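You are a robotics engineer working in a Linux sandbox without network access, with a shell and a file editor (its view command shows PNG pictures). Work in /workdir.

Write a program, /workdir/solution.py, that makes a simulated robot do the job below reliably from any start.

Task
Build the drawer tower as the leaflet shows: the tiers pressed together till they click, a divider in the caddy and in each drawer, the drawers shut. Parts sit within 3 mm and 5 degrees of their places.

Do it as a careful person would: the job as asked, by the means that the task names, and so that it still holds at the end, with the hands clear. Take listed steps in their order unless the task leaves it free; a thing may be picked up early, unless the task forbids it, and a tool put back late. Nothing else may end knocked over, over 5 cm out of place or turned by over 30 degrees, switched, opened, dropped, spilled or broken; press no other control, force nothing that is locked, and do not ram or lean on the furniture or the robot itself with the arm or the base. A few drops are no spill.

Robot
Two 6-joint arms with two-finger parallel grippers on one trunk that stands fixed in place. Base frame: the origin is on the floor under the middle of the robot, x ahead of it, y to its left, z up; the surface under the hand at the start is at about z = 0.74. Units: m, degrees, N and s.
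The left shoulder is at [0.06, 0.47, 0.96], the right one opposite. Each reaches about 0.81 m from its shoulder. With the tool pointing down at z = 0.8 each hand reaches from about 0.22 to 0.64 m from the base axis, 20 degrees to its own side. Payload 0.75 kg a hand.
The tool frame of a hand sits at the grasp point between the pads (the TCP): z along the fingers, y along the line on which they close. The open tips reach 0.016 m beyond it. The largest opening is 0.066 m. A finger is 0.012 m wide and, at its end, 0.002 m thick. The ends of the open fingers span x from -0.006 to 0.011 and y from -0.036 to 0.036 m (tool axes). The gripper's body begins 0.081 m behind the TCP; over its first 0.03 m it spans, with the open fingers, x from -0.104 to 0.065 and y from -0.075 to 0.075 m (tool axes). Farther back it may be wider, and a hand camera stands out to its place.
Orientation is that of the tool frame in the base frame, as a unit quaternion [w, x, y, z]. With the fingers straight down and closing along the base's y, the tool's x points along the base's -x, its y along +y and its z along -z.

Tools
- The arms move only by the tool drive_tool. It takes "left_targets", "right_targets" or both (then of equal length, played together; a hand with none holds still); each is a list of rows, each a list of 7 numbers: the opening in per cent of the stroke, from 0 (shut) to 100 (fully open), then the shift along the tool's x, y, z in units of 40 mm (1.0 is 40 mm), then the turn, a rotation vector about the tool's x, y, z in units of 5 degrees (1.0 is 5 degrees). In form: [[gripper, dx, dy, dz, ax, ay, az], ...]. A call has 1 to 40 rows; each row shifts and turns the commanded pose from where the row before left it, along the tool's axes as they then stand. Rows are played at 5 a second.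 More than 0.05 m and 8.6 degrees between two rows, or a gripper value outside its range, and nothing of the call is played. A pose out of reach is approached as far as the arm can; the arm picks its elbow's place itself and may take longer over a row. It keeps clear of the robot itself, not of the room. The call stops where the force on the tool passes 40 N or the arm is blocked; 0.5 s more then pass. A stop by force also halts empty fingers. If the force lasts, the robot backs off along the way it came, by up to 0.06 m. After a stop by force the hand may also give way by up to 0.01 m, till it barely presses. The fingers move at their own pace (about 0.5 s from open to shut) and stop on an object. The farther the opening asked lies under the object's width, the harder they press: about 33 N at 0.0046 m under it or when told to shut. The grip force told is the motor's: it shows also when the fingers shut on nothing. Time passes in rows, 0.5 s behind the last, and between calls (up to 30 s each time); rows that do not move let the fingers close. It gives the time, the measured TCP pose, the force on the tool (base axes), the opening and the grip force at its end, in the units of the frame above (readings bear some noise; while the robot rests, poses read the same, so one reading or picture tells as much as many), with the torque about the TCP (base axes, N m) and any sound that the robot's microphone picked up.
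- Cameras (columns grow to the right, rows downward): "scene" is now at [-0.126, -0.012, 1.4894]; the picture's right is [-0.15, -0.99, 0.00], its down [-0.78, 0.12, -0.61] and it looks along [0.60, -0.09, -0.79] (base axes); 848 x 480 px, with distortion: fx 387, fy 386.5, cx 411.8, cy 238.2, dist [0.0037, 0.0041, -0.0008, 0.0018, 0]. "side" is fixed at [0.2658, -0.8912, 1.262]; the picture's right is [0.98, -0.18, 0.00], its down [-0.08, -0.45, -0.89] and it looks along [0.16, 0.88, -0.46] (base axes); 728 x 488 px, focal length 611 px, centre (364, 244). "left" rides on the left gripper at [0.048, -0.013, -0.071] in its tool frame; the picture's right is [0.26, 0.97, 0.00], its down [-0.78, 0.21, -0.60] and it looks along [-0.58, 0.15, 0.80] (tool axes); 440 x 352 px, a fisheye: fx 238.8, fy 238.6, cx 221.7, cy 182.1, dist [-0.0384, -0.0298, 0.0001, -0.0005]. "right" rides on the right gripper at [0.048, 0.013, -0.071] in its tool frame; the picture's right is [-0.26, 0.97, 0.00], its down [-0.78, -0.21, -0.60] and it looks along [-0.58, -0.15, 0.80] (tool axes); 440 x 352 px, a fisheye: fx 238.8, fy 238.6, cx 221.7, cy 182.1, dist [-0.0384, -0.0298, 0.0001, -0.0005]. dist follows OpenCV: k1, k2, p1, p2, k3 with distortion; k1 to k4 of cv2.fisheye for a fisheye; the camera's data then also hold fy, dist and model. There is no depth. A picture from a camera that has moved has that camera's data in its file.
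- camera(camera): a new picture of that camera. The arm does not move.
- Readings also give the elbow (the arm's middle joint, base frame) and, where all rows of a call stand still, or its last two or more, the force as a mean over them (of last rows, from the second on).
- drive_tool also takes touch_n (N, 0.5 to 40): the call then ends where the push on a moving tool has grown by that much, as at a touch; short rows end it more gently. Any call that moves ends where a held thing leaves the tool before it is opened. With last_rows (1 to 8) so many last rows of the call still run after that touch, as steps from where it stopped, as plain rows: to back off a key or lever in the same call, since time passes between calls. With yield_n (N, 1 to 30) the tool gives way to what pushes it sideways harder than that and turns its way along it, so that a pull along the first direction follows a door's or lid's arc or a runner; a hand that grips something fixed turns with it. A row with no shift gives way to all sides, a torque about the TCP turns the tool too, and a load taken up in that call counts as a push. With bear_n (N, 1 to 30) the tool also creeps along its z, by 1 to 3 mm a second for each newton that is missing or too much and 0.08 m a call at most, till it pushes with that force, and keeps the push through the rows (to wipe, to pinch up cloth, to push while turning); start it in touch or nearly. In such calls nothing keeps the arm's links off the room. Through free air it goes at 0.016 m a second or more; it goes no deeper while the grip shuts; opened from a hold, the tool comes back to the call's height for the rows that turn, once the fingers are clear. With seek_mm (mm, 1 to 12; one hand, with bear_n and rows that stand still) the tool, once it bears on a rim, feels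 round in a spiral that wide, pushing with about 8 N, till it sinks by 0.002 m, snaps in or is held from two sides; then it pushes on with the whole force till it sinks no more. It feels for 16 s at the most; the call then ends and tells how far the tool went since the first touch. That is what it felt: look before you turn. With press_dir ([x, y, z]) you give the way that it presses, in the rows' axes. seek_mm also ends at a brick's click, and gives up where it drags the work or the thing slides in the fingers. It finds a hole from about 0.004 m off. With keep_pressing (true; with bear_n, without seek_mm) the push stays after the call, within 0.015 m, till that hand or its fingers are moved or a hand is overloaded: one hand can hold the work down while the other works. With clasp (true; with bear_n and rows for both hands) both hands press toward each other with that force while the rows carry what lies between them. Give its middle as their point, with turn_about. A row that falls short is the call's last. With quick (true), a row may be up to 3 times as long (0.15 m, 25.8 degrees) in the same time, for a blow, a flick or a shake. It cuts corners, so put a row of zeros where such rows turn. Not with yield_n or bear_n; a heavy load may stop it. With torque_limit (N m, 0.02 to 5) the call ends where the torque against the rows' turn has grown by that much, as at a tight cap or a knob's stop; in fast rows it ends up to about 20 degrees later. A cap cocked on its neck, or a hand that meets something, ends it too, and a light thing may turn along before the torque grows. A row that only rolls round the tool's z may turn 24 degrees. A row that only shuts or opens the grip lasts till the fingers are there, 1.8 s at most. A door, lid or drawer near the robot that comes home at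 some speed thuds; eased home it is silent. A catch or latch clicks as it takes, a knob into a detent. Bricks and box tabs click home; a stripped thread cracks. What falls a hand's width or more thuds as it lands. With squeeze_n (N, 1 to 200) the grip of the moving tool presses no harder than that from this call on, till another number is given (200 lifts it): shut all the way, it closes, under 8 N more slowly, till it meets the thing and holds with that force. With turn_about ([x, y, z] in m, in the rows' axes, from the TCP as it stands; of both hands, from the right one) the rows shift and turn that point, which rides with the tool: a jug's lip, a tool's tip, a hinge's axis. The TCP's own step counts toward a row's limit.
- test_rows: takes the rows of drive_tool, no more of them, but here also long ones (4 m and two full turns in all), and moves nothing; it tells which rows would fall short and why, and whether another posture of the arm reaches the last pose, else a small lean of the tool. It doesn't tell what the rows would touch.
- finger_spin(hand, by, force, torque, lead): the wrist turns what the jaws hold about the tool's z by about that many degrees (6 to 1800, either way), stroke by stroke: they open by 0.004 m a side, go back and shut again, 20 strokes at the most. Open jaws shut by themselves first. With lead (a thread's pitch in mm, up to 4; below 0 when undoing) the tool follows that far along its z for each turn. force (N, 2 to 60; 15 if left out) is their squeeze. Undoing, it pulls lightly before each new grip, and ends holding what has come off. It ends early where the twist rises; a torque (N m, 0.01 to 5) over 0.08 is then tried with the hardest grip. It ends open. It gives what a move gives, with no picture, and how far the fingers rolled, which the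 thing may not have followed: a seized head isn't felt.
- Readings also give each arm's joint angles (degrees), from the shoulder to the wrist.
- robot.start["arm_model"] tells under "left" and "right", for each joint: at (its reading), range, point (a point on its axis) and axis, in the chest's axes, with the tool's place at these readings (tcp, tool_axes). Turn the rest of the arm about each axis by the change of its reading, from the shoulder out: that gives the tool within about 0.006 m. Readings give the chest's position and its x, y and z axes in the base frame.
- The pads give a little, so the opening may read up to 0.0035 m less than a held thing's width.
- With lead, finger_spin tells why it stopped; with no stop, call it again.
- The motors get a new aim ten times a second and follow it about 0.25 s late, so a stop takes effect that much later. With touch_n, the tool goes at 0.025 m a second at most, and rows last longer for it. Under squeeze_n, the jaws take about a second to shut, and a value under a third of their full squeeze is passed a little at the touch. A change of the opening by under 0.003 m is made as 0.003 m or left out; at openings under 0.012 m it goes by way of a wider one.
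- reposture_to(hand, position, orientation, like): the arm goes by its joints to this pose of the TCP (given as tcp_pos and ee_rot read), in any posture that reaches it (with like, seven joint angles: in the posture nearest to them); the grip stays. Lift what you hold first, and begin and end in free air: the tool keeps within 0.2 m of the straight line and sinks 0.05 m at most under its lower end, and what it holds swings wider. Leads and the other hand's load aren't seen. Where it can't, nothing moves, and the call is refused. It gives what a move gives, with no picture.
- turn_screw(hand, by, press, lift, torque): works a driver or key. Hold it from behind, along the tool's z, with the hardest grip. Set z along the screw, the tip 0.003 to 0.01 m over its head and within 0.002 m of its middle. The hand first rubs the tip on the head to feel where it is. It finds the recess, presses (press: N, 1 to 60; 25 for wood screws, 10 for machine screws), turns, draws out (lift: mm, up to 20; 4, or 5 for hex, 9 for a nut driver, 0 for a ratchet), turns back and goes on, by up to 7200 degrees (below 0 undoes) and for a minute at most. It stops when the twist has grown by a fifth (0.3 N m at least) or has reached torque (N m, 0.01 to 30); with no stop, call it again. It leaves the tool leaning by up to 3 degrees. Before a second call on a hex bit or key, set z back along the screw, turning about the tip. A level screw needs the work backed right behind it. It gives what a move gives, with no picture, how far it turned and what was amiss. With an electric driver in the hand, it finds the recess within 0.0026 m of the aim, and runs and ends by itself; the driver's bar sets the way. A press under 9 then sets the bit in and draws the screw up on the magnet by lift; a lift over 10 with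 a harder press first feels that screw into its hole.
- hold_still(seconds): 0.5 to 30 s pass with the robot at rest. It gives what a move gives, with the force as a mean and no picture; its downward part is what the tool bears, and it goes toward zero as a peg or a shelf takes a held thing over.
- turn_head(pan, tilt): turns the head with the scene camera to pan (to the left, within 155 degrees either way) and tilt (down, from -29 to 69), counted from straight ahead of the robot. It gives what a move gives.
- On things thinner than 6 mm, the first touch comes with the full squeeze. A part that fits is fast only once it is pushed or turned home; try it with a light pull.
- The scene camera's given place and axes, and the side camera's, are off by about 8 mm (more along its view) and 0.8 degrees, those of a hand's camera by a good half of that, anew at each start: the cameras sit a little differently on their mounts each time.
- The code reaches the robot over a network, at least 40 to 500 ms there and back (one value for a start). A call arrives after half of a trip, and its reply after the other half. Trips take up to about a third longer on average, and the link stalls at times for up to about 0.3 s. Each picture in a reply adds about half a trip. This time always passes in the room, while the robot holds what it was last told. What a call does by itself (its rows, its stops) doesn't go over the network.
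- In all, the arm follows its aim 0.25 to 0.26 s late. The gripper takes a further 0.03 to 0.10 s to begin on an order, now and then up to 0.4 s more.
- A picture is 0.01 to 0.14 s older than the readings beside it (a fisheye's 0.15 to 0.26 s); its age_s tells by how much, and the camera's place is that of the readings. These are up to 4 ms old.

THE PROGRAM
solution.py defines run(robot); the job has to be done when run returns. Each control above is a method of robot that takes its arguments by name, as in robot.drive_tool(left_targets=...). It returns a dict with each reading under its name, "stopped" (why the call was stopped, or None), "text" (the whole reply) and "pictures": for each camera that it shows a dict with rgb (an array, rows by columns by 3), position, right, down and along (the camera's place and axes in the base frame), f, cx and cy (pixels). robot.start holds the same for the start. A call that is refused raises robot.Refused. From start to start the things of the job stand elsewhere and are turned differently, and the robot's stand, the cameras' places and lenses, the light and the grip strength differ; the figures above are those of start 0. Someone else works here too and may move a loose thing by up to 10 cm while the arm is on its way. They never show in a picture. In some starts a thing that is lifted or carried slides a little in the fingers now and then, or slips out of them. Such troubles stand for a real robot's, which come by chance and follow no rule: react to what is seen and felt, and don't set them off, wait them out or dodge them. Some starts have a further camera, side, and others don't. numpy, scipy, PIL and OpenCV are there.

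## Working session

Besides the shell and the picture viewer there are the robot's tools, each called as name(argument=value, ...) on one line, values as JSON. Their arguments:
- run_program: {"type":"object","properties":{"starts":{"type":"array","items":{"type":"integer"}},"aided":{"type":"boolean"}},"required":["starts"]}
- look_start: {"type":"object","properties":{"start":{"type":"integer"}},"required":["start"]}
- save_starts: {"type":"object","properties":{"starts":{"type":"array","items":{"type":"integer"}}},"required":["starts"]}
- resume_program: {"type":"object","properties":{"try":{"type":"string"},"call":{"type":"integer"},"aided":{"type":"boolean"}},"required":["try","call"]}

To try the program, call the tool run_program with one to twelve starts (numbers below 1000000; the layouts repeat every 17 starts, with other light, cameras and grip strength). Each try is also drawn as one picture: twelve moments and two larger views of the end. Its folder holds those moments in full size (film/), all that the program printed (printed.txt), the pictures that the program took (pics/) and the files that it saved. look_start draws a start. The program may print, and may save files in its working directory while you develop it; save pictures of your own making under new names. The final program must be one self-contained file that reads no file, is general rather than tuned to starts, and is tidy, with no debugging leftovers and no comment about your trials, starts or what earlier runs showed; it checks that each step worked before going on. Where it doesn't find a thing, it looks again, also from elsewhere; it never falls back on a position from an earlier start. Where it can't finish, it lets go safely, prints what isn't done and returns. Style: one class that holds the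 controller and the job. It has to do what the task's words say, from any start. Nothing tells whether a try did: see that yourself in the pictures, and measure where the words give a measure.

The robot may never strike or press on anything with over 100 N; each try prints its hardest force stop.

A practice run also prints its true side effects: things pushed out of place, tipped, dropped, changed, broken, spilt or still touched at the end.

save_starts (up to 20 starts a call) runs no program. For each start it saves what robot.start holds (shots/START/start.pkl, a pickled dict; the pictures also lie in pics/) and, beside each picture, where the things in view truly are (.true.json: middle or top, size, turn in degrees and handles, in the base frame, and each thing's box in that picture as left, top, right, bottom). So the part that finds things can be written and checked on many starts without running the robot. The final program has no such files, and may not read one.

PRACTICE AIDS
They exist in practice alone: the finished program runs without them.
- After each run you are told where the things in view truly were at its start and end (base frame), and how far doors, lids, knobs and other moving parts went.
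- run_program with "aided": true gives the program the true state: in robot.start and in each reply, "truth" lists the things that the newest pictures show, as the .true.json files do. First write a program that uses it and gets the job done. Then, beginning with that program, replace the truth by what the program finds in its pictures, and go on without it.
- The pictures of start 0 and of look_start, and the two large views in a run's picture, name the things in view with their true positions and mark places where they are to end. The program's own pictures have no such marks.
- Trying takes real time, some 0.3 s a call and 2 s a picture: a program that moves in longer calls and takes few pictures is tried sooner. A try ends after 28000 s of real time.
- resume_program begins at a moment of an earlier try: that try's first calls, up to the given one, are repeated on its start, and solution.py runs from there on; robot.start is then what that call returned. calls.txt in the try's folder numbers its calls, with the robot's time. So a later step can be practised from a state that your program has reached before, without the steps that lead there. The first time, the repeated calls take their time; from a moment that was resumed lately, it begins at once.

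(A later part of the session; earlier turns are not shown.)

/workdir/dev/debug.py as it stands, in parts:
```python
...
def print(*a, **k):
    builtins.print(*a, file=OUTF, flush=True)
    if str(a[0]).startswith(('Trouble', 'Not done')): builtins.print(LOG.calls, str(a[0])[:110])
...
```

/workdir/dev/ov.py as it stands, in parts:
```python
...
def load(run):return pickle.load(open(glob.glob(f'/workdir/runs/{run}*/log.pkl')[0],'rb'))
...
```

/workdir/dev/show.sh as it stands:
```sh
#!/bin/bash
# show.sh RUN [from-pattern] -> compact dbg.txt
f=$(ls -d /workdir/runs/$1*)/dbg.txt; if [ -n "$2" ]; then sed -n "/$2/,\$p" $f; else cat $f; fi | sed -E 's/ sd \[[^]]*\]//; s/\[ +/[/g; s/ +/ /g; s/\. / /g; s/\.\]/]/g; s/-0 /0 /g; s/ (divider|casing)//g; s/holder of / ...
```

View /workdir/tmp/ov.png

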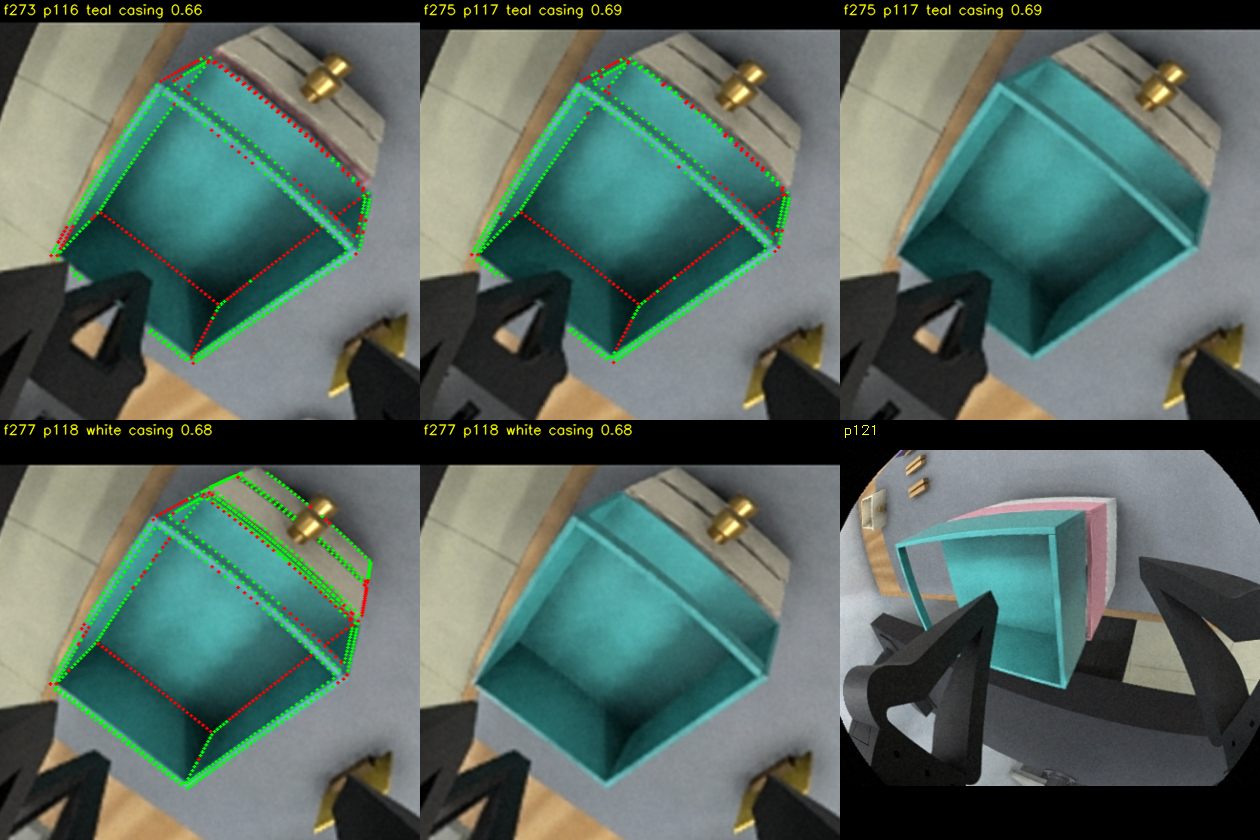

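```bash
cd /workdir && cat > dev/tiers.py <<'EOF'
"""tiers.py RUN... -> true pose of each upper tier on its lower, at each picture where it's close"""
import pickle,glob,sys,numpy as np
np.set_printoptions(precision=1,suppress=True)
def things(t):
    if not t: return []
    t=t['things'] if isinstance(t,dict) and 'things' in t else t
    if isinstance(t,dict): t=[x for v in t.values() for x in (v['things'] if isinstance(v,dict) else v)]
    return t
if __name__=='__main__':
  for run in sys.argv[1:]:
    f=glob.glob(f'/workdir/runs/{run}*/log.pkl')
    if not f: continue
    L=pickle.load(open(f[0],'rb')); last={}
    for i,(d,t) in enumerate(L['pics']):
        th={x['name'].split()[0] if 'caddy' not in x['name'] else 'caddy':x for x in things(t) if 'casing' in x['name'] or 'caddy' in x['name']}
        for lo,up in (('white','pink'),('pink','teal'),('teal','caddy')):
            if lo in th and up in th:
                a=np.radians(th[lo]['yaw']); d=(np.array(th[up]['centre'])-th[lo]['centre'])*1e3
                r=np.array([d[0]*np.cos(a)+d[1]*np.sin(a),-d[0]*np.sin(a)+d[1]*np.cos(a),d[2]])
                s=f"{r} yaw {th[up]['yaw']-th[lo]['yaw']:.0f} tilt {th[up]['tilt']} foot {th[up]['foot_top_z']} at {th[lo]['centre'][:2]}"
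                if np.hypot(*r[:2])<20 and r[2]<(66 if up=='caddy' else 58) and (up not in last or abs(r-last[up]).max()>1.2): print(run,'p',i,up,s); last[up]=r
EOF
python dev/tiers.py 013 014 016 017 018 030_start2 030_start3 2>&1 | cut -c1-140
```

```text
013 p 26 pink [-1. -0. 55.] yaw -359 tilt 3 foot [0.805, 0.861] at [0.381, -0.007]
013 p 27 pink [ 1.1 -8.  56. ] yaw -359 tilt 2 foot [0.807, 0.861] at [0.381, -0.007]
013 p 28 pink [ 0.9  4.  54. ] yaw 1 tilt 1 foot [0.805, 0.859] at [0.381, -0.007]
013 p 29 pink [ 2.  4. 51.] yaw 360 tilt 1 foot [0.803, 0.855] at [0.381, -0.007]
013 p 32 pink [ 1.  5. 53.] yaw 0 tilt 1 foot [0.804, 0.858] at [0.381, -0.006]
013 p 33 pink [ 2.  3. 54.] yaw 360 tilt 1 foot [0.804, 0.859] at [0.381, -0.006]
013 p 35 pink [ 2.1  3.  51. ] yaw -1 tilt 0 foot [0.804, 0.855] at [0.38, -0.007]
013 p 39 pink [ 0.  4. 53.] yaw 1 tilt 2 foot [0.804, 0.859] at [0.38, -0.007]
013 p 40 pink [ 4.1  4.9 53. ] yaw 0 tilt 1 foot [0.804, 0.857] at [0.38, -0.007]
013 p 41 pink [ 0.1  6.  52. ] yaw -1 tilt 1 foot [0.804, 0.857] at [0.38, -0.007]
013 p 42 pink [ 1.1  3.  51. ] yaw 0 tilt 0 foot [0.804, 0.855] at [0.38, -0.006]
013 p 43 pink [ 3.1  7.9 58. ] yaw 0 tilt 2 foot [0.808, 0.865] at [0.38, -0.006]
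013 p 45 pink [ 2.1  5.  53. ] yaw 0 tilt 2 foot [0.804, 0.859] at [0.38, -0.006]
013 p 46 pink [ 0.1  4.  51. ] yaw 0 tilt 0 foot [0.804, 0.855] at [0.381, -0.004]
013 p 47 pink [ 0.1  3.  49. ] yaw 0 tilt 3 foot [0.799, 0.855] at [0.382, -0.003]
014 p 6 pink [-2.9 -3.1 53. ] yaw -1 tilt 2 foot [0.802, 0.859] at [0.381, -0.008]
014 p 7 pink [-0.9 -5.  56. ] yaw -1 tilt 1 foot [0.807, 0.861] at [0.381, -0.008]
014 p 8 pink [-4.9 -5.1 57. ] yaw -1 tilt 2 foot [0.807, 0.862] at [0.381, -0.008]
014 p 9 pink [-2. -7. 51.] yaw -3 tilt 3 foot [0.802, 0.859] at [0.383, -0.007]
014 p 14 pink [-4.  -2.1 56. ] yaw 0 tilt 2 foot [0.806, 0.861] at [0.382, -0.007]
014 p 15 pink [-4. -5. 52.] yaw -2 tilt 3 foot [0.8, 0.859] at [0.383, -0.006]
014 p 20 pink [-3. -1. 56.] yaw 0 tilt 1 foot [0.807, 0.861] at [0.383, -0.006]
014 p 21 pink [-2. -4. 58.] yaw -1 tilt 1 foot [0.81, 0.863] at [0.383, -0.006]
014 p 22 pink [-4.  -0.9 51. ] yaw 358 tilt 4 foot [0.798, 0.861] at [0.386, -0.004]
014 p 27 pink [-2.  1. 58.] yaw 359 tilt 0 foot [0.81, 0.862] at [0.386, -0.004]
014 p 28 pink [ 1.1  3.  58. ] yaw -1 tilt 1 foot [0.809, 0.862] at [0.386, -0.004]
014 p 29 pink [ 1.1  4.  52. ] yaw -1 tilt 0 foot [0.804, 0.856] at [0.387, -0.003]
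014 p 30 pink [-0.9  6.  49. ] yaw 1 tilt 3 foot [0.799, 0.855] at [0.387, -0.003]
017 p 64 pink [-0.  0. 54.] yaw 1 tilt 1 foot [0.805, 0.859] at [0.387, -0.019]
017 p 65 pink [-0.  0. 49.] yaw -1 tilt 2 foot [0.799, 0.854] at [0.387, -0.019]
018 p 6 pink [-2.  0. 53.] yaw 0 tilt 1 foot [0.805, 0.858] at [0.387, -0.019]
018 p 7 pink [-0.  0. 56.] yaw 1 tilt 1 foot [0.807, 0.861] at [0.387, -0.019]
018 p 8 pink [-1. -2. 49.] yaw 0 tilt 3 foot [0.799, 0.856] at [0.388, -0.018]
018 p 15 pink [ 0.  1. 54.] yaw 0 tilt 2 foot [0.804, 0.86] at [0.386, -0.019]
018 p 16 pink [ 0.  4. 54.] yaw 0 tilt 1 foot [0.804, 0.859] at [0.386, -0.019]
018 p 17 pink [ 0.  1. 49.] yaw 0 tilt 2 foot [0.799, 0.854] at [0.386, -0.02]
018 p 21 pink [-0.  0. 47.] yaw 0 tilt 0 foot [0.799, 0.85] at [0.386, -0.02]
018 p 59 teal [ 1.  1. 55.] yaw 0 tilt 1 foot [0.853, 0.906] at [0.388, -0.049]
018 p 60 teal [ 0. -0. 47.] yaw 0 tilt 0 foot [0.846, 0.898] at [0.388, -0.05]
030_start2 p 55 pink [ 0.2 -1.  54. ] yaw 0 tilt 1 foot [0.806, 0.859] at [0.373, -0.024]
030_start2 p 56 pink [ 0.8  1.2 48. ] yaw 0 tilt 1 foot [0.799, 0.853] at [0.373, -0.023]
030_start2 p 97 teal [ 0.2 -1.  56. ] yaw 0 tilt 1 foot [0.855, 0.907] at [0.372, -0.031]
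030_start2 p 98 teal [ 0.6 -2.9 48. ] yaw 1 tilt 3 foot [0.845, 0.902] at [0.372, -0.031]
030_start3 p 73 pink [ 1. -1. 56.] yaw -1 tilt 1 foot [0.807, 0.86] at [0.356, -0.008]
030_start3 p 74 pink [ 0. -0. 48.] yaw 0 tilt 1 foot [0.799, 0.853] at [0.356, -0.007]
030_start3 p 108 teal [-1. -1. 55.] yaw -1 tilt 1 foot [0.853, 0.907] at [0.357, -0.015]
030_start3 p 109 teal [ 0.1 -3.  48. ] yaw -1 tilt 3 foot [0.845, 0.902] at [0.357, -0.015]
030_start3 p 116 teal [-1. -1. 55.] yaw 0 tilt 2 foot [0.853, 0.907] at [0.357, -0.016]
030_start3 p 117 teal [-1. -2. 48.] yaw -1 tilt 3 foot [0.845, 0.901] at [0.357, -0.015]
030_start3 p 123 pink [-0.  0. 46.] yaw 0 tilt 0 foot [0.799, 0.85] at [0.344, -0.025]
```

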